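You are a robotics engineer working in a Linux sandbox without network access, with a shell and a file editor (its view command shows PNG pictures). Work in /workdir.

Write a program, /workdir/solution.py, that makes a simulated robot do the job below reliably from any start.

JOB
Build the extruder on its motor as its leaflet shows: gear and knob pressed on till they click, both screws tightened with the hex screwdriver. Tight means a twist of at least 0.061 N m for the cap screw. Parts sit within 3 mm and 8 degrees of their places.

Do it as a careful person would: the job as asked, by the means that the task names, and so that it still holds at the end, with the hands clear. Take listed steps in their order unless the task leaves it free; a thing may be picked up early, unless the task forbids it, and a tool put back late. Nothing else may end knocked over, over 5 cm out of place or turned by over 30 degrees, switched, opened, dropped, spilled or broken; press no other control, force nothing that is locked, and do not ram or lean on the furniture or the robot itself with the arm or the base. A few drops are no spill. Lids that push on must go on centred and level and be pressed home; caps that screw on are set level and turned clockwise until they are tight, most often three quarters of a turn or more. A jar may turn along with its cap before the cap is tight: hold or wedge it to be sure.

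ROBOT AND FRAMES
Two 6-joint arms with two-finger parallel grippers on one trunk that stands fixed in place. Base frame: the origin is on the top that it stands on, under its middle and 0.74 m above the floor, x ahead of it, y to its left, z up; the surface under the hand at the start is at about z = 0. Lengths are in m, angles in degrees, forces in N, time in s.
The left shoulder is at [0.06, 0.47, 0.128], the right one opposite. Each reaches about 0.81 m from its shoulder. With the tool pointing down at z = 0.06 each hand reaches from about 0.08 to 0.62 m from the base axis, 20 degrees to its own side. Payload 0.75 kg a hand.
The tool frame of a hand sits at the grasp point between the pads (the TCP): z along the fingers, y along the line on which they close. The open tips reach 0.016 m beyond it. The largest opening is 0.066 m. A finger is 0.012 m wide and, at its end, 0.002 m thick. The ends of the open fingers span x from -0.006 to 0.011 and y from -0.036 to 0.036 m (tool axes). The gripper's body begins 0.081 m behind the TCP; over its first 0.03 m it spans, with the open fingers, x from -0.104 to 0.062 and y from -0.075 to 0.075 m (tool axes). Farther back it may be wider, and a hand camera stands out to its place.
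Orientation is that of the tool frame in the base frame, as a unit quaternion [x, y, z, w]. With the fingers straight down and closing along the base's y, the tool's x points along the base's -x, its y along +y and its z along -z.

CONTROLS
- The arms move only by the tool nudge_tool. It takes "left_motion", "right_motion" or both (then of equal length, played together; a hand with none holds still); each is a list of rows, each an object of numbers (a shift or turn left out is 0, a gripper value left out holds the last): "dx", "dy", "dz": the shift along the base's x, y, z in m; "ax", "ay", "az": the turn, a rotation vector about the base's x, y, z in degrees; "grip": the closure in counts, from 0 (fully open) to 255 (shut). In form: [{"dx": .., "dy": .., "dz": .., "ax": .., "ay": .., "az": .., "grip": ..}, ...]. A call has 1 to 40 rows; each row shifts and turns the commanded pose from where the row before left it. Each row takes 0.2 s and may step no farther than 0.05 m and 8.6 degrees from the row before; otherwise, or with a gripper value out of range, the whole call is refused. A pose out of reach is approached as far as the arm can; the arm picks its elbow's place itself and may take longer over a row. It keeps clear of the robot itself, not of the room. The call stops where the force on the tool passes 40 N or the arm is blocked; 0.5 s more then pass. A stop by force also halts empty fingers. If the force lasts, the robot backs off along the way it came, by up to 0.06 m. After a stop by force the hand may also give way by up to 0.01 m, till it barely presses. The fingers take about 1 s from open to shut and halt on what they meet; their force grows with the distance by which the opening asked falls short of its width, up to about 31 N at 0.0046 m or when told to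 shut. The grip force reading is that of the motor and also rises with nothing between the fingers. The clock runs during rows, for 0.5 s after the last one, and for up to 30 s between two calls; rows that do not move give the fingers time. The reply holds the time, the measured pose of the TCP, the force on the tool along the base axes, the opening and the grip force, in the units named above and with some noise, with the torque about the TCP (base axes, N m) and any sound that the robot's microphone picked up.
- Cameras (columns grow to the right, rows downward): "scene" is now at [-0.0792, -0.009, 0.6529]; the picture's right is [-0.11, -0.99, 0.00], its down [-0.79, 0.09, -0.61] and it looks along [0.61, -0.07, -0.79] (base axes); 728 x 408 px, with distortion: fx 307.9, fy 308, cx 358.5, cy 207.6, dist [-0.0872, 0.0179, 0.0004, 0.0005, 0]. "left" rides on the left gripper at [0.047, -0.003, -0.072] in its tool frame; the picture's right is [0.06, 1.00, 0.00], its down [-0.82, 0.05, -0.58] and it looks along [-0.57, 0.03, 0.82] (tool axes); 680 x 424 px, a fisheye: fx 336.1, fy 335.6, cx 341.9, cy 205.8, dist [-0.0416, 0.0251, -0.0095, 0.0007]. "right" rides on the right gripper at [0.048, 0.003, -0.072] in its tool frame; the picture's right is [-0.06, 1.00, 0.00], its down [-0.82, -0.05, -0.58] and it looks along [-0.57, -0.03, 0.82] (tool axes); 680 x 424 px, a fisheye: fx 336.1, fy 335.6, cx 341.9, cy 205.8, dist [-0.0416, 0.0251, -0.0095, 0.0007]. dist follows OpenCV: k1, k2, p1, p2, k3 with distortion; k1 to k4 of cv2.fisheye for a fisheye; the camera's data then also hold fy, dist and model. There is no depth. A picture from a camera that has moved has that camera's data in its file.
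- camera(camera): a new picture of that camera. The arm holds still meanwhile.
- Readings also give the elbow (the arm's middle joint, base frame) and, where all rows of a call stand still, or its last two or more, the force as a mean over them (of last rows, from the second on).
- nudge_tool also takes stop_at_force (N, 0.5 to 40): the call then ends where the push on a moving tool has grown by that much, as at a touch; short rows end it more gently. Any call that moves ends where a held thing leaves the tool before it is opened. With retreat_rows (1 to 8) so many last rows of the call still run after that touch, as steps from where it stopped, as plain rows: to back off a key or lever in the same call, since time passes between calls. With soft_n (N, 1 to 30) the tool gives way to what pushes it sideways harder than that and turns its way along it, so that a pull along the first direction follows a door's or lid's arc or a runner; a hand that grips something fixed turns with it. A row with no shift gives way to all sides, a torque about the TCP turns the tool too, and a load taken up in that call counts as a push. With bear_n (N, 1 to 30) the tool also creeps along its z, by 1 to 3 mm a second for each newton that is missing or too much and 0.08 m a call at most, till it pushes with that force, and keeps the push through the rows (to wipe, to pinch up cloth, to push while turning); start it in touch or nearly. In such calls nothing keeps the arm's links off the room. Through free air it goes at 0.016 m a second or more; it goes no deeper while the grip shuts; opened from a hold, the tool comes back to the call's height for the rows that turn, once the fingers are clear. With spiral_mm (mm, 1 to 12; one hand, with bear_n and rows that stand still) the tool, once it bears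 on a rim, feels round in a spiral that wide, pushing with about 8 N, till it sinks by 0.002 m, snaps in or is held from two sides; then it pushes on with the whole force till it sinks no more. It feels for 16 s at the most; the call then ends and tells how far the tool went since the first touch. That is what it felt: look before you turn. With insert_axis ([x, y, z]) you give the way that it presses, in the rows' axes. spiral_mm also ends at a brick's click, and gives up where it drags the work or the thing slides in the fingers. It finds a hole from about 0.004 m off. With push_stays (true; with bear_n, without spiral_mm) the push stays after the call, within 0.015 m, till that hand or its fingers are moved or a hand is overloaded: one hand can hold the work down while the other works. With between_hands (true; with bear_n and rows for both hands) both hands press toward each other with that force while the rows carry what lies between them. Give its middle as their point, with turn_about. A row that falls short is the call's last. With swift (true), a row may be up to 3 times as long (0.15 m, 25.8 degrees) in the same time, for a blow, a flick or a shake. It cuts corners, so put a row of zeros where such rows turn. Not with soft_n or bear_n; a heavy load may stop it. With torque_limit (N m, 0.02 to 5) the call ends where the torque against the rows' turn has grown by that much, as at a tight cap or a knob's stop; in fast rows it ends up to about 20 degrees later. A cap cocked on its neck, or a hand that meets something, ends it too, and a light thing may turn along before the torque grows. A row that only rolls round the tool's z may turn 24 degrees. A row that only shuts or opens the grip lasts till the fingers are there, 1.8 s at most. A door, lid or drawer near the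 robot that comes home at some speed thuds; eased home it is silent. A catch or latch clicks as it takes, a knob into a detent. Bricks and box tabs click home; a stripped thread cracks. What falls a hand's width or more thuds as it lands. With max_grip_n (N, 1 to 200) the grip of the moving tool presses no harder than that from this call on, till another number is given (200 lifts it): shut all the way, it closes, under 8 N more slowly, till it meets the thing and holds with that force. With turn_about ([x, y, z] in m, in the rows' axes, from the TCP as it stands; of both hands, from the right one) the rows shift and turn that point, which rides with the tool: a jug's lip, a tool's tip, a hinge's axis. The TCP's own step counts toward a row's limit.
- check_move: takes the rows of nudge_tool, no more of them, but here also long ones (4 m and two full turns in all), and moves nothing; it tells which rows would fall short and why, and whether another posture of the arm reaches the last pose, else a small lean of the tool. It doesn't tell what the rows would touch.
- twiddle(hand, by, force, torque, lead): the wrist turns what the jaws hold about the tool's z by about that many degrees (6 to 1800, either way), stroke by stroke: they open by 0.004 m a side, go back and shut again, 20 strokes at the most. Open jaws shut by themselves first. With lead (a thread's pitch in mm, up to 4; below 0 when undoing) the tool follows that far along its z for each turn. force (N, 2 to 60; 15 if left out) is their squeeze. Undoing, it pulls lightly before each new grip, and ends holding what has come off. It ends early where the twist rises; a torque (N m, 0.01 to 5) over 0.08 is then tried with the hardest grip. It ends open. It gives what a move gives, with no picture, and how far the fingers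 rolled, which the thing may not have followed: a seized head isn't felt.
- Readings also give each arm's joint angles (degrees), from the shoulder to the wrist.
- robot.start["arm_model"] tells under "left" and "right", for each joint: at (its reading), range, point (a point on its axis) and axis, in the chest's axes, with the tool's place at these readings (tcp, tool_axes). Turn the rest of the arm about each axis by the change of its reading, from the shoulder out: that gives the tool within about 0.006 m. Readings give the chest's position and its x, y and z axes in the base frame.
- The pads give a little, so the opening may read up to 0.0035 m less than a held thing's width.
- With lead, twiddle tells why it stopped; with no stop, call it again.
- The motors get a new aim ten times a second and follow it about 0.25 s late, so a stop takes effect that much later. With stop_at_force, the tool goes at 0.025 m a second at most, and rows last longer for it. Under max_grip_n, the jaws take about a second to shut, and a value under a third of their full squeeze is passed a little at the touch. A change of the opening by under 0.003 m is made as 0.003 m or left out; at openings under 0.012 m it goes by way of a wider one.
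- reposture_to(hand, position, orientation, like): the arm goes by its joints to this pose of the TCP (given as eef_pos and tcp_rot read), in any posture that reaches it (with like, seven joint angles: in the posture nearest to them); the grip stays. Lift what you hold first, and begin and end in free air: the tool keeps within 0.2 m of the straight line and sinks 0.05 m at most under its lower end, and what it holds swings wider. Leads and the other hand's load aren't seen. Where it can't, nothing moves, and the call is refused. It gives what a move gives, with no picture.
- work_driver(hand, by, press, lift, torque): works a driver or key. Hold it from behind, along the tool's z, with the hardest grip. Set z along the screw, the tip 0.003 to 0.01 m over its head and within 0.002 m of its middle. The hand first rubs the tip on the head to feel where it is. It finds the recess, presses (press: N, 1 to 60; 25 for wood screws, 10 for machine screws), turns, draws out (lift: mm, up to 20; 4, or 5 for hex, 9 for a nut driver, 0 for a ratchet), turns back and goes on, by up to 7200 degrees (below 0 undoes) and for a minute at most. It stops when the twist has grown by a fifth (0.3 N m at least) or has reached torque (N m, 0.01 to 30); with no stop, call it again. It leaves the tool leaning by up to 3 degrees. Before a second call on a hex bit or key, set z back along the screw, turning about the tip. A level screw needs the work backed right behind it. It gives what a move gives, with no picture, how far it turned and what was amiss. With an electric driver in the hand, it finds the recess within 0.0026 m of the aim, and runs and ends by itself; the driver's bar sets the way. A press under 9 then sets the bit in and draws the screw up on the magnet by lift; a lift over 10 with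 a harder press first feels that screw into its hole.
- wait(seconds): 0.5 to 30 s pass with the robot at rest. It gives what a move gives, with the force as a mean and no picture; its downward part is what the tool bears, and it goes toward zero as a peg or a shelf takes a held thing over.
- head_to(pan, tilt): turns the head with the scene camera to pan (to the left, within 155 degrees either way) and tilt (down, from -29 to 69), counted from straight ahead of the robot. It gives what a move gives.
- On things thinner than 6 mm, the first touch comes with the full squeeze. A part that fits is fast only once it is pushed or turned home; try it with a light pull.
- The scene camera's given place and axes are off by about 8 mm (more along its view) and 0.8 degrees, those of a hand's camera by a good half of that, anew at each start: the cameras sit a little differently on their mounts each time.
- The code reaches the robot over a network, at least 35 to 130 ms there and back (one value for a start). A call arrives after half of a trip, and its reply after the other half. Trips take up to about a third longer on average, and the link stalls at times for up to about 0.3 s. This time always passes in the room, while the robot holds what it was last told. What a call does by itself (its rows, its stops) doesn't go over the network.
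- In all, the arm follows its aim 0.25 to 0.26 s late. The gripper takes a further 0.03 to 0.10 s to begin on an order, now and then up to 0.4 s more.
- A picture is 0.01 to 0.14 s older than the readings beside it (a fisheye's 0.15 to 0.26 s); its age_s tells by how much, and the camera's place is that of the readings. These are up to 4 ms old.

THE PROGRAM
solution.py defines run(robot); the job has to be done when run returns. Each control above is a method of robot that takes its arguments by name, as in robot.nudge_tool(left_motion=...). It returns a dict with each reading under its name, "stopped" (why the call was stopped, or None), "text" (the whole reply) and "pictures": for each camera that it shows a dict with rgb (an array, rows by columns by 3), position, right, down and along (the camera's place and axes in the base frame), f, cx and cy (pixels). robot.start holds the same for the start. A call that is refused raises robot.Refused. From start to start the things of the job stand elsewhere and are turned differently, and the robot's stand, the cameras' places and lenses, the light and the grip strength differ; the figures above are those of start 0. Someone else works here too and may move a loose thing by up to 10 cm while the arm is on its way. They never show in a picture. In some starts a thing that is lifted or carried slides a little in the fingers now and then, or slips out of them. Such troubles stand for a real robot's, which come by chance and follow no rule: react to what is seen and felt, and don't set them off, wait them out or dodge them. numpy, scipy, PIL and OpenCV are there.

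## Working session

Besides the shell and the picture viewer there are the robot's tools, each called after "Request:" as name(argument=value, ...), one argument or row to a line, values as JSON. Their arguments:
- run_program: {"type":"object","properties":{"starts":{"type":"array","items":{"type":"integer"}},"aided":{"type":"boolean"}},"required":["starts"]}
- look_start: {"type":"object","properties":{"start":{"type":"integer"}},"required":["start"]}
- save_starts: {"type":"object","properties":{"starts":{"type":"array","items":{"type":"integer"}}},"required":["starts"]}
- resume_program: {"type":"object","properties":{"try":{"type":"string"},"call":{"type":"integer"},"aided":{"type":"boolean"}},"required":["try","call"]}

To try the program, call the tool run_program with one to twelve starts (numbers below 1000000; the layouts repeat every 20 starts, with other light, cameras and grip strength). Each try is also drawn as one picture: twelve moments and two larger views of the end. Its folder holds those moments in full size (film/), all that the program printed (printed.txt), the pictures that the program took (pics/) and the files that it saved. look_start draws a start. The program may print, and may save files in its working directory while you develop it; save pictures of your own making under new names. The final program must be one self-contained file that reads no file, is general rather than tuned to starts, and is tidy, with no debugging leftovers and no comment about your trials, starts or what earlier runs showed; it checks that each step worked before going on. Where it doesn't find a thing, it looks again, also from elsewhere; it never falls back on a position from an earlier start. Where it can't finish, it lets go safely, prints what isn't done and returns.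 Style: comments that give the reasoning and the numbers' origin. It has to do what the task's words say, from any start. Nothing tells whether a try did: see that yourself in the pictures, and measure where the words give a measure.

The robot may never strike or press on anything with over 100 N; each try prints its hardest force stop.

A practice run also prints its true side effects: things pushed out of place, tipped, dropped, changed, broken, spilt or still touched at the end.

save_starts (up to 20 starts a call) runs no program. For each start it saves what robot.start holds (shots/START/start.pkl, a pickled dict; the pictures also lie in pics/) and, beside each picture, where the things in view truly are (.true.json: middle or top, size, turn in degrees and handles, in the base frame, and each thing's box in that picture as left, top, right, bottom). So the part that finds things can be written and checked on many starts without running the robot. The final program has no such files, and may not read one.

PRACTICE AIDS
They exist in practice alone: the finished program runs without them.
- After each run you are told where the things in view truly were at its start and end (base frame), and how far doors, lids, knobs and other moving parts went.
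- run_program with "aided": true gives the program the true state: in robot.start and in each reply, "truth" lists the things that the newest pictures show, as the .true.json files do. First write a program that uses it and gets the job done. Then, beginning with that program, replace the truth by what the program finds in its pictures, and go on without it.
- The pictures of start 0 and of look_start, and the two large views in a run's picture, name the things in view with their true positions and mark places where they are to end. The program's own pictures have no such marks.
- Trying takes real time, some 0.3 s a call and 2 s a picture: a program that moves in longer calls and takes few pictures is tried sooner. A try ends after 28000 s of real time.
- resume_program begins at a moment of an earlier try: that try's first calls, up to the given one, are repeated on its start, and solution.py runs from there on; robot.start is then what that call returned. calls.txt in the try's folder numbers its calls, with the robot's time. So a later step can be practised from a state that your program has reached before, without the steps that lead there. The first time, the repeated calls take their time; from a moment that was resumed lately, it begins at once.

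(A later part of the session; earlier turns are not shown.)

```bash
cd /workdir && ls -la . src dev | head -100 && wc -l src/*.py && cat src/10_math.py src/15_arm.py
```

```text
.:
total 84
drwxr-xr-x  8 agent agent  4096 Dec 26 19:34 .
drwxr-xr-x 22 root  root   4096 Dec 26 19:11 ..
drwxr-xr-x  2 agent agent  4096 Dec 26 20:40 dev
drwxr-xr-x  2 agent agent  4096 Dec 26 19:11 pics
drwxr-xr-x 18 agent agent  4096 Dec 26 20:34 runs
drwxr-xr-x 22 agent agent  4096 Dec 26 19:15 shots
-rw-r--r--  1 agent agent 51793 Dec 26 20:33 solution.py
drwxr-xr-x  2 agent agent  4096 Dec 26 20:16 src
drwxr-xr-x  3 agent agent  4096 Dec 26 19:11 start0

dev:
total 31504
drwxr-xr-x 2 agent agent     4096 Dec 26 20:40 .
drwxr-xr-x 8 agent agent     4096 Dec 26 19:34 ..
-rw-r--r-- 1 agent agent   372090 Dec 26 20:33 a.png
-rw-r--r-- 1 agent agent      759 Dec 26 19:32 an1.py
-rw-r--r-- 1 agent agent  1822163 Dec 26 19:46 b.png
-rw-r--r-- 1 agent agent     2588 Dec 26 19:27 ba0.py
-rw-r--r-- 1 agent agent     2642 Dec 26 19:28 ba1.py
-rw-r--r-- 1 agent agent     3419 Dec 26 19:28 base.py
-rw-r--r-- 1 agent agent     2255 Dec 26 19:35 bundle.py
-rw-r--r-- 1 agent agent  4940036 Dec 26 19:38 c.png
-rw-r--r-- 1 agent agent     1999 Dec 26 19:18 cam.py
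-rw-r--r-- 1 agent agent     1392 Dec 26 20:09 droop.py
-rw-r--r-- 1 agent agent     1220 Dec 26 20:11 droop2.py
-rw-r--r-- 1 agent agent     1359 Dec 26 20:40 droop3.py
-rw-r--r-- 1 agent agent      901 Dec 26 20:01 dyn.py
-rw-r--r-- 1 agent agent      830 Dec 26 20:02 dyn2.py
-rw-r--r-- 1 agent agent     4789 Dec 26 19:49 exp1.py
-rw-r--r-- 1 agent agent     2916 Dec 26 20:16 exp2.py
-rw-r--r-- 1 agent agent     1149 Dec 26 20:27 exp3.py
-rw-r--r-- 1 agent agent     1917 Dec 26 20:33 exp4.py
-rw-r--r-- 1 agent agent     2178 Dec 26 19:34 fing.py
-rw-r--r-- 1 agent agent     1078 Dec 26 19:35 fing2.py
-rw-r--r-- 1 agent agent     1029 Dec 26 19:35 fing3.py
-rw-r--r-- 1 agent agent     1107 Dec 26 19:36 fing4.py
-rw-r--r-- 1 agent agent      466 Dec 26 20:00 gn.py
-rw-r--r-- 1 agent agent 15582285 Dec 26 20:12 hold.pkl
-rw-r--r-- 1 agent agent      810 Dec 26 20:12 hold.py
-rw-r--r-- 1 agent agent     2149 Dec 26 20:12 hold2.py
-rw-r--r-- 1 agent agent   102298 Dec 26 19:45 kin0.pkl
-rw-r--r-- 1 agent agent     1492 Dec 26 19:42 kin0.py
-rw-r--r-- 1 agent agent      970 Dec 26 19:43 kin1.py
-rw-r--r-- 1 agent agent     1222 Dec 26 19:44 kin2.py
-rw-r--r-- 1 agent agent      441 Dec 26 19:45 kin3.py
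-rw-r--r-- 1 agent agent   128208 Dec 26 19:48 kin4.pkl
-rw-r--r-- 1 agent agent     3839 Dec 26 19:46 kin4.py
-rw-r--r-- 1 agent agent      642 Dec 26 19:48 kin5.py
-rw-r--r-- 1 agent agent      558 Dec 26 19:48 kin6.py
-rw-r--r-- 1 agent agent   139133 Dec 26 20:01 kin7.pkl
-rw-r--r-- 1 agent agent     2236 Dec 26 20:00 kin7.py
-rw-r--r-- 1 agent agent      659 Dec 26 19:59 kin8.py
-rw-r--r-- 1 agent agent      660 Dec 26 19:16 lay.py
-rw-r--r-- 1 agent agent      989 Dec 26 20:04 lay2.py
-rw-r--r-- 1 agent agent     1934 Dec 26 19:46 lib.py
-rw-r--r-- 1 agent agent  2663121 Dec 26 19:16 m0.png
-rw-r--r-- 1 agent agent  2569823 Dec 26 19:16 m12.png
-rw-r--r-- 1 agent agent   917017 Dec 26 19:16 m18.png
-rw-r--r-- 1 agent agent  2803531 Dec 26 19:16 m6.png
-rwxr-xr-x 1 agent agent      153 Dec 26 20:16 make.sh
-rw-r--r-- 1 agent agent      474 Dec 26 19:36 masks.py
-rw-r--r-- 1 agent agent      789 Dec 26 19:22 mont.py
-rw-r--r-- 1 agent agent     1709 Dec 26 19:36 mot.py
-rw-r--r-- 1 agent agent     1450 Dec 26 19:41 p2.py
-rw-r--r-- 1 agent agent     2119 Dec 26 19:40 parts.py
-rw-r--r-- 1 agent agent      245 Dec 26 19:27 pick.py
-rw-r--r-- 1 agent agent      696 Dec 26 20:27 raw.py
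-rw-r--r-- 1 agent agent     1887 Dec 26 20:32 raw2.py
-rw-r--r-- 1 agent agent     1447 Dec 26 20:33 raw3.py
-rw-r--r-- 1 agent agent     1924 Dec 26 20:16 wrap.py
-rw-r--r-- 1 agent agent      563 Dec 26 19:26 zoom.py

src:
total 68
drwxr-xr-x 2 agent agent  4096 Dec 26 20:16 .
drwxr-xr-x 8 agent agent  4096 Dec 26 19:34 ..
-rw-r--r-- 1 agent agent  2125 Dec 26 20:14 10_math.py
-rw-r--r-- 1 agent agent  3294 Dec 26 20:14 15_arm.py
-rw-r--r-- 1 agent agent  7345 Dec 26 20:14 20_shape.py
-rw-r--r-- 1 agent agent 10503 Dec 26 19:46 30_view.py
-rw-r--r-- 1 agent agent  5653 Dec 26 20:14 40_parts.py
-rw-r--r-- 1 agent agent  4286 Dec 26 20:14 45_world.py
-rw-r--r-- 1 agent agent  8053 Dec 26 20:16 50_servo.py
-rw-r--r-- 1 agent agent  6693 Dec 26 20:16 60_cell.py
   80 src/10_math.py
   62 src/15_arm.py
  146 src/20_shape.py
  171 src/30_view.py
   82 src/40_parts.py
  100 src/45_world.py
  138 src/50_servo.py
  124 src/60_cell.py
  903 total
from itertools import combinations, product

import cv2
import numpy as np
from scipy.spatial import ConvexHull, cKDTree
from scipy.spatial.transform import Rotation

# Lengths are in mm and angles in degrees throughout; only the calls to the robot use metres.
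# A pose is a 4 x 4 matrix that takes points from a thing's own frame into its parent's.


def turn(vector):
    """Rotation matrix of a rotation vector in degrees."""
    return cv2.Rodrigues(np.radians(np.asarray(vector, float)))[0]


def turn_of(matrix):
    return Rotation.from_matrix(matrix[:3, :3]).as_rotvec(degrees=True)


def pose(place=(0, 0, 0), rotation=np.eye(3)):
    result = np.eye(4)
    result[:3, :3], result[:3, 3] = rotation, place
    return result


def upright(x, y, z=0.0, yaw=0.0):
    return pose((x, y, z), turn((0, 0, yaw)))


def twist(six):
    """Pose of a shift and a rotation vector."""
    return pose(six[:3], turn(six[3:]))


def twist_of(matrix):
    return np.r_[matrix[:3, 3], turn_of(matrix)]


def inverse(matrix):
    return pose(-matrix[:3, 3] @ matrix[:3, :3], matrix[:3, :3].T)


def carried(matrix):
    """Takes a small shift and turn (six numbers) from a pose's own axes into its parent's."""
    rotation = matrix[:3, :3]
    return np.block([[rotation, np.radians(np.cross(matrix[:3, 3], rotation.T).T)], [np.zeros((3, 3)), rotation]])


def between(start, end, share):
    swing = turn_of(end[:3, :3] @ start[:3, :3].T)
    return pose(start[:3, 3] + share * (end[:3, 3] - start[:3, 3]), turn(share * swing) @ start[:3, :3])


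def raised(matrix, height):
    return pose((0, 0, height)) @ matrix


def moved(matrix, points):
    return np.asarray(points, float) @ matrix[:3, :3].T + matrix[:3, 3]


def yaw_of(matrix):
    return np.degrees(np.arctan2(matrix[1, 0], matrix[0, 0]))


def tilt_of(matrix):
    return np.degrees(np.arccos(np.clip(matrix[2, 2], -1, 1)))


def wrapped(angle, period=360.0):
    return (angle + period / 2) % period - period / 2


def length(vectors):
    return np.linalg.norm(vectors, axis=-1)


def unit(vectors):
    return vectors / np.maximum(length(vectors), 1e-9)[..., None]


# ---------------------------------------------------------------------------------------------
# The arms' geometry, from robot.start["arm_model"]
# ---------------------------------------------------------------------------------------------

SHOULDERS = {'left': np.array([60.0, 470.0, 128.0]), 'right': np.array([60.0, -470.0, 128.0])}
UPPER_ARM, FOREARM, HAND = np.array([60.0, 0.0, 300.0]), 300.0, 199.7
AXES = (2, 1, 1, 2, 1, 2)      # waist, shoulder, elbow, forearm roll, wrist pitch, tool roll
STRETCH = 594.0      # of 606 with the elbow straight, where the arm can no longer be steered
LOWEST, HIGHEST = np.array([[-170, -100, 5, -85, -98, -165], [170, 67, 170, 85, 121, 165]])      # short of the stops
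DOWN = pose(rotation=np.diag([-1.0, 1.0, -1.0]))      # fingers straight down, closing along y


def links(hand, joints):
    """The frames after each of the six joints, and last the tool's."""
    frames, frame = [], pose(SHOULDERS[hand])
    steps = ((0, 0, 0), (0, 0, 0), UPPER_ARM, (0, 0, 0), (0, 0, FOREARM), (0, 0, 0))
    for step, axis, angle in zip(steps, AXES, joints):
        frame = frame @ pose(step, turn(angle * np.eye(3)[axis]))
        frames.append(frame)
    return frames + [frame @ pose((0, 0, HAND))]


def tool_at(hand, joints):
    return links(hand, joints)[-1]


def joints_for(hand, tool):
    """The joint angles that put the tool there, with the elbow up."""
    wrist = moved(tool, (0, 0, -HAND)) - SHOULDERS[hand]
    upper, kink = length(UPPER_ARM), np.arctan2(UPPER_ARM[0], UPPER_ARM[2])
    bend = np.arccos(np.clip((wrist @ wrist - upper ** 2 - FOREARM ** 2) / (2 * upper * FOREARM), -1, 1))
    lean = np.arctan2(length(wrist[:2]), wrist[2]) - np.arctan2(FOREARM * np.sin(bend), upper + FOREARM * np.cos(bend))
    waist, shoulder, elbow = np.degrees([np.arctan2(wrist[1], wrist[0]), lean - kink, bend + kink])
    rest = (turn((0, 0, waist)) @ turn((0, shoulder + elbow, 0))).T @ tool[:3, :3]
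    roll, pitch, spin = np.degrees([np.arctan2(rest[1, 2], rest[0, 2]), np.arccos(np.clip(rest[2, 2], -1, 1)),
                                    np.arctan2(rest[2, 1], -rest[2, 0])])
    if abs(roll) > 90:
        roll, pitch, spin = wrapped(roll + 180), -pitch, wrapped(spin + 180)
    return np.array([waist, shoulder, elbow, roll, pitch, spin])


def stretch(hand, tool):
    """How far the wrist is from the shoulder."""
    return length(moved(tool, (0, 0, -HAND)) - SHOULDERS[hand])


def drawn_in(hand, tool, limit):
    """The pose, leant about its origin towards the shoulder as far as it takes to keep that stretch."""
    back, home = -tool[:3, 2], SHOULDERS[hand] - tool[:3, 3]
    allowed = np.arccos(np.clip((HAND ** 2 + home @ home - limit ** 2) / (2 * HAND * length(home)), -1, 1))
    excess = max(0.0, np.degrees(np.arccos(back @ unit(home)) - allowed))
    return pose(tool[:3, 3], turn(excess * unit(np.cross(back, home))) @ tool[:3, :3])


def strain(hand, tool):
    """How awkward a pose is for the arm: about 1 when it is plainly so, infinite out of reach."""
    joints = joints_for(hand, tool)
    if stretch(hand, tool) > STRETCH or np.any(joints < LOWEST) or np.any(joints > HIGHEST):
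        return np.inf
    return (max(0.0, stretch(hand, tool) - 550) / 40) ** 2 + (joints[5] / 170) ** 4 + (joints[3] / 60) ** 2
```

```bash
cd /workdir && cat src/20_shape.py src/30_view.py
```

```text
# ---------------------------------------------------------------------------------------------
# Shapes: what the things look like, as edges to find and as solids that hide them
# ---------------------------------------------------------------------------------------------

class Solid:
    """A convex solid given by its corners. Its edges are looked for unless it is plain."""

    def __init__(self, corners, plain=False):
        self.corners, self.plain = np.array(corners, float), plain
        planes = ConvexHull(self.corners).equations
        planes = planes[np.unique(np.round(planes, 3) + 0.0, axis=0, return_index=True)[1]]
        self.normals, self.offsets = planes[:, :3], planes[:, 3]

    def heights(self, points):
        return points @ self.normals.T + self.offsets

    def distance(self, points):
        """How far outside the points lie (too little near a corner); below zero inside."""
        return self.heights(points).max(-1)

    def hides(self, points, way, margin):
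        rate = way @ self.normals.T
        at = (margin - self.heights(points)) / np.where(np.abs(rate) < 1e-9, 1e-9, rate)
        leaves = rate > -1e-9
        return np.where(leaves, 0, at).max(1, initial=0) < np.where(leaves, at, 1).min(1, initial=1)

    def edges(self, spacing):
        on = np.abs(self.heights(self.corners)) < 0.01
        return [line(*self.corners[on[:, i] & on[:, j]], spacing, self.normals[i], self.normals[j])
                for i, j in combinations(range(len(self.normals)), 2) if np.sum(on[:, i] & on[:, j]) == 2]

    def sides(self, eye, spacing):
        return []


class Post:
    """A cylinder along z."""

    def __init__(self, x, y, radius, low, high, plain=False):
        self.middle, self.radius, self.low, self.high, self.plain = np.array([x, y], float), radius, low, high, plain
        self.corners = np.r_[polygon(8, radius, low), polygon(8, radius, high)] + (x, y, 0)

    def distance(self, points):
        return np.maximum(length(points[..., :2] - self.middle) - self.radius,
                          np.maximum(self.low - points[..., 2], points[..., 2] - self.high))

    def hides(self, points, way, margin):
        off, square = points[:, :2] - self.middle, np.sum(way[:, :2] ** 2, 1) + 1e-9
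        nearest = -np.sum(off * way[:, :2], 1) / square
        half = np.sqrt(np.maximum(nearest ** 2 - (np.sum(off ** 2, 1) - (self.radius + margin) ** 2) / square, 0))
        ends = (np.array([[self.low - margin], [self.high + margin]]) - points[:, 2]) / (way[:, 2] + 1e-9)
        return (np.maximum(np.maximum(ends.min(0), nearest - half), 0)
                < np.minimum(np.minimum(ends.max(0), nearest + half), 1))

    def edges(self, spacing):
        return [circle(*self.middle, self.radius, z, spacing, face) for z, face in ((self.low, -1), (self.high, 1))]

    def sides(self, eye, spacing):
        """The two lines along which the eye grazes the cylinder."""
        off = eye[:2] - self.middle
        if length(off) < 1.5 * self.radius:
            return []
        angles = np.arctan2(off[1], off[0]) + np.array([1, -1]) * np.arccos(self.radius / length(off))
        feet = self.middle + self.radius * np.c_[np.cos(angles), np.sin(angles)]
        return [line((*foot, self.low), (*foot, self.high), spacing) for foot in feet]


class Roller(Post):
    """A cylinder along x: a post with its x and z swapped."""

    def __init__(self, radius, low, high):
        super().__init__(0, 0, radius, low, high)
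        self.corners = self.corners[:, ::-1]

    def distance(self, points):
        return super().distance(points[..., ::-1])

    def hides(self, points, way, margin):
        return super().hides(points[:, ::-1], way[:, ::-1], margin)

    def edges(self, spacing):
        return [[column[:, ::-1] for column in edge] for edge in super().edges(spacing)]

    def sides(self, eye, spacing):
        return [[column[:, ::-1] for column in edge] for edge in super().sides(eye[::-1], spacing)]


def box(x0, x1, y0, y1, z0, z1, yaw=0.0, plain=False):
    return Solid(moved(upright(0, 0, 0, yaw), list(product((x0, x1), (y0, y1), (z0, z1)))), plain)


def polygon(count, radius, z):
    angles = np.arange(count) * 2 * np.pi / count
    return np.c_[radius * np.cos(angles), radius * np.sin(angles), np.full(count, float(z))]


def line(start, end, spacing, one=np.zeros(3), other=np.zeros(3)):
    """Points along an edge, with its direction and the normals of the two faces that meet in it."""
    start, end = np.array(start, float), np.array(end, float)
    count = max(1, int(length(end - start) / spacing))
    points = start + (np.arange(count)[:, None] + 0.5) / count * (end - start)
    return (points, *(np.tile(v, (count, 1)) for v in (unit(end - start), one, other)))


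def circle(x, y, radius, z, spacing, face=0):
    out = polygon(max(16, int(2 * np.pi * radius / spacing)), 1.0, 0.0)
    return ([x, y, z] + radius * out, np.cross([0, 0, 1], out), out * abs(face), np.tile([0.0, 0.0, face], (len(out), 1)))


class Shape:
    """A rigid thing made of solids, with rings (x, y, radius, z) and lines marked on it."""

    def __init__(self, solids=(), rings=(), lines=(), spacing=1.2):
        self.solids, self.spacing = list(solids), spacing
        parts = []
        for points, along, one, other in (e for s in self.solids if not s.plain for e in s.edges(spacing)):
            # Where two solids are flush or run into each other there is no edge to see.
            real = np.all([self.distance(points + 0.15 * unit(side)) > 0
                           for side in (one + other, one - 0.9 * other * np.sum(one * other, 1)[:, None] - 0.5 * other,
                                        other - 0.9 * one * np.sum(one * other, 1)[:, None] - 0.5 * one)], axis=0)
            parts.append((points[real], along[real], one[real], other[real]))
        parts += [circle(*ring, spacing) for ring in rings] + [line(a, b, spacing) for a, b in lines]
        self.points, self.along, self.one, self.other = (np.concatenate(c) for c in zip(np.zeros((4, 0, 3)), *parts))
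        self.corners = np.concatenate([self.points[::20]] + [solid.corners for solid in self.solids])
        self.middle = (self.corners.min(0) + self.corners.max(0)) / 2
        self.radius = length(self.corners - self.middle).max()

    def distance(self, points):
        return np.min([solid.distance(points) for solid in self.solids], axis=0)

    def hides(self, points, eye, margin=-0.05):
        """Which of the points have one of the solids between them and the eye."""
        hidden = np.zeros(len(points), bool)
        for solid in self.solids:
            hidden |= solid.hides(points, eye - points, margin)
        return hidden

    def edges(self, eye):
        """Edge points, their directions, whether each is seen from the eye, and whether it is a fold
        between two faces in view, which has less contrast than an outline."""
        sides = [side for s in self.solids if not s.plain for side in s.sides(eye, self.spacing)]
        points, along, one, other = (np.concatenate(c) for c in zip((self.points, self.along, self.one, self.other), *sides))
        one, other = np.sum((eye - points) * one, 1), np.sum((eye - points) * other, 1)
        return points, along, (np.maximum(one, other) >= 0) & ~self.hides(points, eye), (one > 0) & (other > 0)


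# ---------------------------------------------------------------------------------------------
# Pictures: projecting shapes into them and fitting a shape's pose to the edges seen
# ---------------------------------------------------------------------------------------------

class View:
    """One picture with its lens. Poses handed to it are in the camera's frame."""

    def __init__(self, picture):
        self.rgb = np.ascontiguousarray(picture['rgb'])
        self.size = np.array(self.rgb.shape[1::-1])
        self.focal = np.array([picture['f'], picture['fy']], float)
        self.centre = np.array([picture['cx'], picture['cy']], float)
        self.dist = np.array(picture['dist'], float)
        self.fisheye = picture['model'] == 'fisheye'
        u, _, v = np.linalg.svd(np.array([picture['right'], picture['down'], picture['along']], float).T)
        self.told = pose(1000 * np.array(picture['position'], float), u @ v)
        self.smooth = cv2.GaussianBlur(self.rgb.astype(np.float32), (0, 0), 0.7)
        self.free = np.ones(self.rgb.shape[:2], np.uint8)
        if self.fisheye:
            # The lens's picture ends in a black circle about 1.03 focal lengths from its middle.
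            self.free[:] = 0
            cv2.circle(self.free, tuple(int(c) for c in self.centre), int(self.focal[0]), 1, -1)
        self.free[:3] = self.free[-3:] = self.free[:, :3] = self.free[:, -3:] = 0
        self._maps = None

    def project(self, points):
        k = self.dist
        if self.fisheye:
            off = length(points[..., :2])
            angle = np.arctan2(off, points[..., 2])
            s = angle ** 2
            scale = angle * (1 + s * (k[0] + s * (k[1] + s * (k[2] + s * k[3])))) / np.maximum(off, 1e-9)
            flat = points[..., :2] * scale[..., None]
        else:
            flat = points[..., :2] / np.maximum(points[..., 2:], 1.0)
            x, y, s = flat[..., 0], flat[..., 1], np.sum(flat ** 2, -1)
            flat = (flat * (1 + s * (k[0] + s * (k[1] + s * k[4])))[..., None]
                    + np.stack([2 * k[2] * x * y + k[3] * (s + 2 * x * x), k[2] * (s + 2 * y * y) + 2 * k[3] * x * y], -1))
        return flat * self.focal + self.centre

    def rays(self, pixels):
        flat = ((np.reshape(pixels, (-1, 1, 2)) - self.centre) / self.focal).astype(float)
        undo = cv2.fisheye.undistortPoints if self.fisheye else cv2.undistortPoints
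        return unit(np.c_[undo(flat, np.eye(3), self.dist)[:, 0], np.ones(len(flat))])

    def shows(self, pixels):
        """Which pixels lie in the picture and clear of the fingers."""
        at = np.clip(np.round(pixels), 0, self.size - 1).astype(int)
        return self.free[at[..., 1], at[..., 0]] > 0

    def colours(self, pixels):
        pixels = np.float32(pixels)
        return cv2.remap(self.smooth, pixels[..., 0], pixels[..., 1], cv2.INTER_CUBIC, borderMode=cv2.BORDER_REPLICATE)

    def outline(self, shape, at, others=()):
        """The shape's edge points in view: in its own frame, as pixels, with the edges' normals, and
        with the room along the normal, either way, till halfway to the next parallel edge."""
        points, along, seen, fold = shape.edges(inverse(at)[:3, 3])
        for other, other_at in others:
            into = inverse(other_at)
            seen[seen] = ~other.hides(moved(into @ at, points[seen]), into[:3, 3], 0.7)
        pixels = self.project(moved(at, points))
        step = self.project(moved(at, points + 0.1 * along)) - pixels
        # An edge that points almost at the camera has no direction in the picture.
        seen &= self.shows(pixels) & (length(step) * length(moved(at, points)) > 0.025 * self.focal[0])
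        points, pixels, fold = points[seen], pixels[seen], fold[seen]
        normals = unit(step[seen]) @ [[0, 1], [-1, 0]]
        near = cKDTree(pixels).query_pairs(8, output_type='ndarray')
        i, j = np.r_[near, near[:, ::-1]].T
        across = np.sum((pixels[j] - pixels[i]) * normals[i], 1)
        beside = ((np.abs(np.sum(normals[i] * normals[j], 1)) > 0.95) & (length(points[i] - points[j]) > 0.9)
                  & (length(pixels[j] - pixels[i]) ** 2 - across ** 2 < 6) & (np.abs(across) > 0.4))
        room = np.tile([-99.0, 99.0], (len(points), 1))
        np.maximum.at(room[:, 0], i[beside & (across < 0)], across[beside & (across < 0)] / 2)
        np.minimum.at(room[:, 1], i[beside & (across > 0)], across[beside & (across > 0)] / 2)
        # A fold within two pixels of a parallel edge runs into it.
        keep = ~fold | (np.abs(room).min(1) > 1.0)
        return points[keep], pixels[keep], normals[keep], room[keep]

    def nearest_edges(self, pixels, normals, spread):
        """How far along each normal the likeliest edge lies, and a weight for how clear it is."""
        offsets = np.arange(-np.ceil(2.5 * spread) - 1.5, np.ceil(2.5 * spread) + 1.6, 0.5)
        line = pixels[:, None] + offsets[:, None] * normals[:, None]
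        sideways = normals[:, None] @ [[0, 1], [-1, 0]]
        colours = (self.colours(line - sideways) + self.colours(line) + self.colours(line + sideways)) / 3
        slope = length(colours[:, 2:] - colours[:, :-2])
        # Steps count in relation to the brightness, so that dark things on dark count too.
        contrast = (slope / (length(colours[:, 1:-1]) + 70))[:, 1:-1]
        left, middle, right = slope[:, :-2], slope[:, 1:-1], slope[:, 2:]
        peak = (middle >= left) & (middle > right) & self.shows(line[:, 2:-2])
        places = offsets[2:-2] + 0.25 * (right - left) / np.maximum(2 * middle - left - right, 1e-6)
        clear = peak * contrast ** 2 / (contrast ** 2 + 0.045 ** 2)
        best = np.arange(len(pixels)), np.argmax(clear * np.exp(-0.5 * (places / spread) ** 2), axis=1)
        return np.where(clear[best] > 0, places[best], 0.0), clear[best]

    def fit(self, shape, start, expected, prior, others=(), spreads=(4, 3, 2, 1.5, 1, 1)):
        """Moves the pose from the start till the shape's edges lie on the picture's. The prior is the
        inverse covariance (shift and turn, in the shape's axes) of the expected pose."""
        at = start
        for spread in spreads:
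            points, pixels, normals, room = self.outline(shape, at, others)
            if len(points) < 8:
                return Fit(at)
            found, clear = self.nearest_edges(pixels, normals, spread)
            own = (found > room[:, 0]) & (found < room[:, 1]) | (spread > 2)
            shifting = np.stack([np.sum((self.project(moved(at, points + 0.01 * axis)) - pixels) * normals, 1)
                                 for axis in np.eye(3)], 1) / 0.01
            slopes = np.c_[shifting, np.radians(np.cross(points, shifting))]
            away, step = twist_of(inverse(expected) @ at), np.zeros(6)
            for _ in range(3):
                # Neighbouring points err together, so each counts as good to a pixel only.
                weight = own * clear / (1 + ((found - slopes @ step) / (0.6 * spread)) ** 2) ** 2
                information = slopes.T @ (slopes * weight[:, None])
                pull = slopes.T @ (weight * found)
                step = np.linalg.solve(information + prior, pull - prior @ away)
            at = at @ twist(step)
        support = clear * np.exp(-0.5 * ((found - slopes @ step) / 0.8) ** 2)
        return Fit(at, float(support.mean()), len(points), information, pull - information @ step)

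    def direction_maps(self):
        """For eight directions, how clear an edge across that direction lies at each pixel."""
        if self._maps is None:
            across, down = (cv2.Sobel(self.smooth, cv2.CV_32F, i, 1 - i, scale=0.125) for i in (1, 0))
            xx, xy, yy = (np.einsum('ijk,ijk->ij', a, b) for a, b in ((across, across), (across, down), (down, down)))
            energy = xx + yy + 1e-6
            contrast = energy / (np.sqrt(np.einsum('ijk,ijk->ij', self.smooth, self.smooth)) + 70) ** 2
            clear = contrast / (contrast + 0.045 ** 2) * self.free
            self._maps = []
            for angle in np.arange(8) * np.pi / 8:
                c, s = float(np.cos(angle)), float(np.sin(angle))
                share = (c * c * xx + 2 * c * s * xy + s * s * yy) / energy
                self._maps.append(cv2.GaussianBlur(np.float32(clear * share ** 4), (0, 0), 1.0))
        return self._maps

    def shifts(self, shape, at, reach, others=(), count=2):
        """Slides the shape's outline over the picture, up to reach pixels, and gives the best poses."""
        _, pixels, normals, _ = self.outline(shape, at, others)
        if len(pixels) < 8:
            return []
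        maps, total = self.direction_maps(), np.zeros((2 * reach + 1,) * 2, np.float32)
        kinds = np.round(np.arctan2(normals[:, 1], normals[:, 0]) * 8 / np.pi).astype(int) % 8
        every = max(1, len(pixels) // 150)
        for (u, v), kind in zip(np.round(pixels[::every]).astype(int), kinds[::every]):
            patch = maps[kind][max(v - reach, 0):v + reach + 1, max(u - reach, 0):u + reach + 1]
            top, left = max(reach - v, 0), max(reach - u, 0)
            total[top:top + patch.shape[0], left:left + patch.shape[1]] += patch
        middle, results = pixels.mean(0), []
        for _ in range(count):
            _, score, _, (u, v) = cv2.minMaxLoc(total)
            cv2.circle(total, (u, v), 5, 0, -1)
            before, after = self.rays([middle, middle + (u - reach, v - reach)])
            swing = pose(rotation=turn(np.degrees(np.cross(before, after))))
            results.append((score / len(pixels[::every]), pose((swing @ at)[:3, 3], at[:3, :3])))
        return results

    def find(self, shape, starts, prior, reach, others=(), tries=4):
        """The best fit that any of the starting poses leads to."""
        leads = [(score, at, start) for start in starts for score, at in self.shifts(shape, start, reach, others)]
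        leads.sort(key=lambda lead: -lead[0])
        fits = [self.fit(shape, at, start, prior, others) for _, at, start in leads[:tries]]
        return max(fits, key=lambda fit: fit.score, default=Fit(starts[0]))


class Fit:
    """A fitted pose, the share of its edge points that the picture bears out, their number, and
    what the picture alone says: an inverse covariance and its pull on the pose."""

    def __init__(self, at, score=0.0, count=0, information=np.zeros((6, 6)), pull=np.zeros(6)):
        self.at, self.score, self.count, self.information, self.pull = at, score, count, information, pull
```

```bash
cd /workdir && cat src/40_parts.py src/45_world.py
```

```text
# ---------------------------------------------------------------------------------------------
# The kit and the hand, as measured in close pictures. Each part's frame is turned like the
# motor's when the part is in its place, with its origin in its underside.
# ---------------------------------------------------------------------------------------------

HOLE = 23.52                      # the motor's pin and tapped holes lie this far from its shaft in x and y
PLATE = 59.16                     # heights over the table: the motor's top,
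FLOOR = PLATE + 5.46              # the floor of the body on it,
WALL = PLATE + 21.56              # the top of the body's wall,
LID = WALL + 4.2                  # the top of the cover,
SHAFT, PIN = 96.72, 87.21         # the ends of the shaft and the pin

MOTOR = Shape([box(-41.93, 41.93, -54.92, 54.92, 0, 3.36), box(-34.5, 34.5, -34.5, 34.5, 3, 28, plain=True),
               box(-27.7, 27.7, -27.7, 27.7, 28, 52.47, plain=True), box(-28.62, 28.62, -28.62, 28.62, 52.47, PLATE),
               Post(0, 0, 3.87, PLATE, SHAFT), Post(HOLE, -HOLE, 2.85, PLATE, PIN)],
              rings=[(-HOLE, side * HOLE, 2.16, PLATE) for side in (1, -1)]
              + [(i * 30.14, j * 45.17, 3.8, 4.93) for i, j in product((1, -1), repeat=2)])
BODY = Shape([box(-29.4, 29.4, -29.4, 29.4, 0, 5.46), box(-29.4, -17.11, -29.4, 29.4, 5.46, 21.56),
              box(-17.11, -7.33, 13.6, 28.55, 5.46, 17.1), box(-3.9, 13.0, 14.3, 15.7, 5.46, 8.6, plain=True),
              box(-3.9, 13.0, 28.0, 29.4, 5.46, 8.6, plain=True)],
             rings=[(-HOLE, HOLE, 2.83, 21.56), (-HOLE, -HOLE, 2.83, 21.56), (HOLE, -HOLE, 3.52, 5.46), (0, 0, 4.57, 5.46)])
BUSH = Shape([Post(0, 0, 5.6, 0, 16.1)], rings=[(0, 0, 3.6, 16.1)], spacing=0.7)
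LEVER = Shape([box(-5.85, 5.85, 6.9, 66, 0, 12.6), box(-29.16, -6.9, -6.56, 5.05, 0, 5.5, -7.63),
               Post(0, 0, 8.81, 0, 12.6), Post(-23.42, 3.02, 3.6, 5.5, 13.2)], rings=[(0, 0, 6.52, 12.6)], spacing=1.0)
SPRING = Shape([Roller(5.6, -11.55, 11.55)], spacing=0.7)
GEAR = Shape([Post(0, 0, 8.8, 0, 14)], rings=[(0, 0, 4.6, 14)], spacing=0.7)
BEARING = Shape([Post(0, 0, 11.2, 0, 7)], rings=[(0, 0, 9.4, 7), (0, 0, 6.0, 7), (0, 0, 4.3, 7)], spacing=0.9)
COVER = Shape([box(-29.4, 29.4, -29.4, 29.4, 0, 4.2, plain=True), box(14.06, 19.79, -5.88, 23.81, 4.2, 14)],
              rings=[(-HOLE, HOLE, 2.8, 4.2), (-HOLE, -HOLE, 2.8, 4.2), (HOLE, -HOLE, 3.37, 4.2), (0, 0, 4.73, 4.2)],
              lines=[moved(upright(0, 0, 4.2, yaw), [(29.4, -29.4, 0), (29.4, 29.4, 0)]) for yaw in (0, 90, 180, 270)])
SCREW = Shape([Post(0, 0, 2.1, 0, 30.8), Post(0, 0, 3.85, 30.8, 35)], spacing=0.6)
KNOB = Shape([Post(0, 0, 13.8, 0, 14)], spacing=0.9)
DRIVER = Shape([Solid(np.r_[polygon(6, 6.8, 61.6), polygon(6, 13.7, 71.5), polygon(6, 13.7, 136.5), polygon(6, 9.85, 144.4)]),
                Post(0, 0, 1.9, 0, 61.6)], spacing=1.5)
HOLDER = Shape([box(-19.8, 19.8, -21.7, 99.5, 0, 2.9), box(-9.07, 9.07, 31.9, 91.5, 2.9, 18.9),
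                box(-11.75, 11.75, -11.75, 11.75, 2.9, 43.1)], rings=[(0, 21.9, 3.9, 4.1), (0, 0, 2.73, 43.1)], spacing=1.5)
SOCKETS = (79.7, 45.8)            # where the screws stand along the holder, from the driver's hole
# An A3 sheet that leans back, with the middle of its foot as origin and its back towards +x.
LEAFLET = Shape([Solid([(x, y, z) for x, z in ((0, 0), (134, 265), (193, 0)) for y in (-210, 210)], plain=True)],
                lines=[((0, -210, 0), (0, 210, 0)), ((134, -210, 265), (134, 210, 265)),
                       ((0, -210, 0), (134, -210, 265)), ((0, 210, 0), (134, 210, 265))], spacing=6)

# The hand is described from the middle of the fingertips' ends, which lies here in the tool's frame.
TIPS = pose((4.2, 0, 13.8))
# A finger's inner face has a far edge, an end, and beside that a near outer edge; y counts outwards.
FAR, FAR_END, NEAR_END, OUTER_END, OUTER = np.array([(-24.5, 5.37, -53.8), (-4.89, -0.16, -0.2), (4.88, -0.02, 0.19),
                                                     (4.88, 1.48, 0.19), (11.82, 16.24, -33.8)])


def surface(corners, counts):
    """A grid over the faces of a six-sided solid, whose corners come in the order of itertools.product."""
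    shares = np.array([s for s in product(*(np.linspace(0, 1, n) for n in counts)) if 0 in s or 1 in s])
    return np.prod(np.where(np.array(list(product((0, 1), repeat=3))), shares[:, None], 1 - shares[:, None]), 2) @ corners


def taper(end, root, counts):
    """The surface between two level rectangles, each given as x0, x1, y0, y1, z."""
    return surface(np.array([(x, y, part[4]) for part in (end, root) for x in part[:2] for y in part[2:4]]), counts)


FINGER_POINTS = np.r_[taper((-5.5, 5.5, 0, 1.8, 0), (-22.7, 14.3, 5, 22, -49), (17, 8, 4)),
                      taper((-22.7, 14.3, 5, 22, -49), (-30, 22, 6, 25, -95), (6, 6, 3))]
PALM_POINTS = np.r_[taper((-36, 28, -75, 75, -95), (-36, 28, -75, 75, -145), (4, 6, 12)),
                    taper((-108, 58, -28, 28, -95), (-108, 58, -28, 28, -145), (4, 13, 5)),
                    taper((28, 58, -20, 20, -79), (28, 58, -20, 20, -95), (2, 4, 4)),
                    taper((-40, 32, -36, 36, -145), (-40, 32, -36, 36, -250), (6, 4, 4))]


def both_sides(points, width):
    """Points of one finger, put on both at this opening."""
    out = np.asarray(points, float) + (0, width / 2, 0)
    return np.array([out, out * (1, -1, 1)])


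def hand_points(width):
    return np.concatenate([*both_sides(FINGER_POINTS, width), PALM_POINTS])


def finger_edges(width):
    return Shape(lines=both_sides([(FAR, FAR_END), (FAR_END, NEAR_END), (OUTER_END, OUTER)], width).reshape(-1, 2, 3))


# ---------------------------------------------------------------------------------------------
# What is known of where things are: a tree of frames under one Kalman filter. Every picture of
# a thing corrects the thing, the camera's mount and the arm's joint readings together.
# ---------------------------------------------------------------------------------------------

class Frame:
    """An uncertain pose in a parent frame, or on the table if the parent is None."""

    def __init__(self, world, parent, local, spreads):
        self.world, self.slot = world, slice(len(world.cov), len(world.cov) + len(spreads))
        world.cov = np.pad(world.cov, (0, len(spreads)))
        world.frames.append(self)
        self.put(parent, local, spreads)

    def put(self, parent, local, spreads):
        """Forgets what was known, and starts from this pose with these standard deviations."""
        self.parent, self.local = parent, local
        self.fade(0.0, spreads)

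    def fade(self, kept, spreads):
        self.world.cov[self.slot] *= kept
        self.world.cov[:, self.slot] *= kept
        self.loosen(np.sqrt(1 - kept ** 2) * np.array(spreads))

    def loosen(self, spreads):
        self.world.cov[self.slot, self.slot] += np.diag(np.square(spreads))

    @property
    def at(self):
        return self.parent.at @ self.local if self.parent else self.local

    def slopes(self, into):
        """How the frame moves, in the given axes, with each of the filter's unknowns."""
        slopes = self.parent.slopes(into) if self.parent else np.zeros((6, len(self.world.cov)))
        slopes[:, self.slot] = carried(into @ self.at)
        return slopes

    def correct(self, change):
        self.local = self.local @ twist(change)


class Chain(Frame):
    """An arm up to its tool. Its unknowns are how far each joint truly stands from its reading,
    and how much more the shoulder gives when the arm reaches out."""

    def __init__(self, world, hand):
        super().__init__(world, None, np.zeros(7), (1.0, 0.7, 0.7, 2.0, 2.0, 2.5, 0.2))
        self.hand, self.joints = hand, np.zeros(6)

    def errors(self, joints):
        return self.local[:6] + np.eye(6)[1] * self.local[6] * np.sin(np.radians(joints[1]))

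    @property
    def at(self):
        return tool_at(self.hand, self.joints + self.errors(self.joints))

    def slopes(self, into):
        frames = links(self.hand, self.joints + self.errors(self.joints))
        columns = [carried(into @ frame)[:, 3 + axis] for frame, axis in zip(frames, AXES)]
        slopes = np.zeros((6, len(self.world.cov)))
        slopes[:, self.slot] = np.transpose(columns + [columns[1] * np.sin(np.radians(self.joints[1]))])
        return slopes

    def correct(self, change):
        self.local = self.local + change


class World:
    def __init__(self):
        self.frames, self.cov = [], np.zeros((0, 0))

    @staticmethod
    def slopes(frame, other):
        into = inverse(frame.at)
        return frame.slopes(into) - other.slopes(into)

    def doubt(self, frame, other):
        """The covariance of a frame's pose as seen from another, in its own axes."""
        slopes = self.slopes(frame, other)
        return slopes @ self.cov @ slopes.T

    def learn(self, frame, camera, fit):
        """Takes in a fit. However many edge points it has, shape and lens are only so exact:
        0.1 mm and 0.15 degrees, and 0.3 % of the distance."""
        floor = np.diag(np.square([0.1] * 3 + [0.15] * 3))
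        floor[:3, :3] += np.outer(*[0.003 * inverse(fit.at)[:3, 3]] * 2)
        soften = np.linalg.inv(np.eye(6) + fit.information @ floor)
        information, pull, done = soften @ fit.information, soften @ fit.pull, np.zeros(len(self.cov))
        for _ in range(3):
            slopes = self.slopes(frame, camera)
            off = twist_of(inverse(camera.at @ fit.at) @ frame.at) - slopes @ done
            gain = self.cov @ slopes.T @ np.linalg.inv(np.eye(6) + information @ slopes @ self.cov @ slopes.T)
            change = gain @ (pull - information @ off) - done
            for each in self.frames:
                each.correct(change[each.slot])
            done += change
        self.cov -= gain @ information @ slopes @ self.cov
        self.cov = (self.cov + self.cov.T) / 2
```

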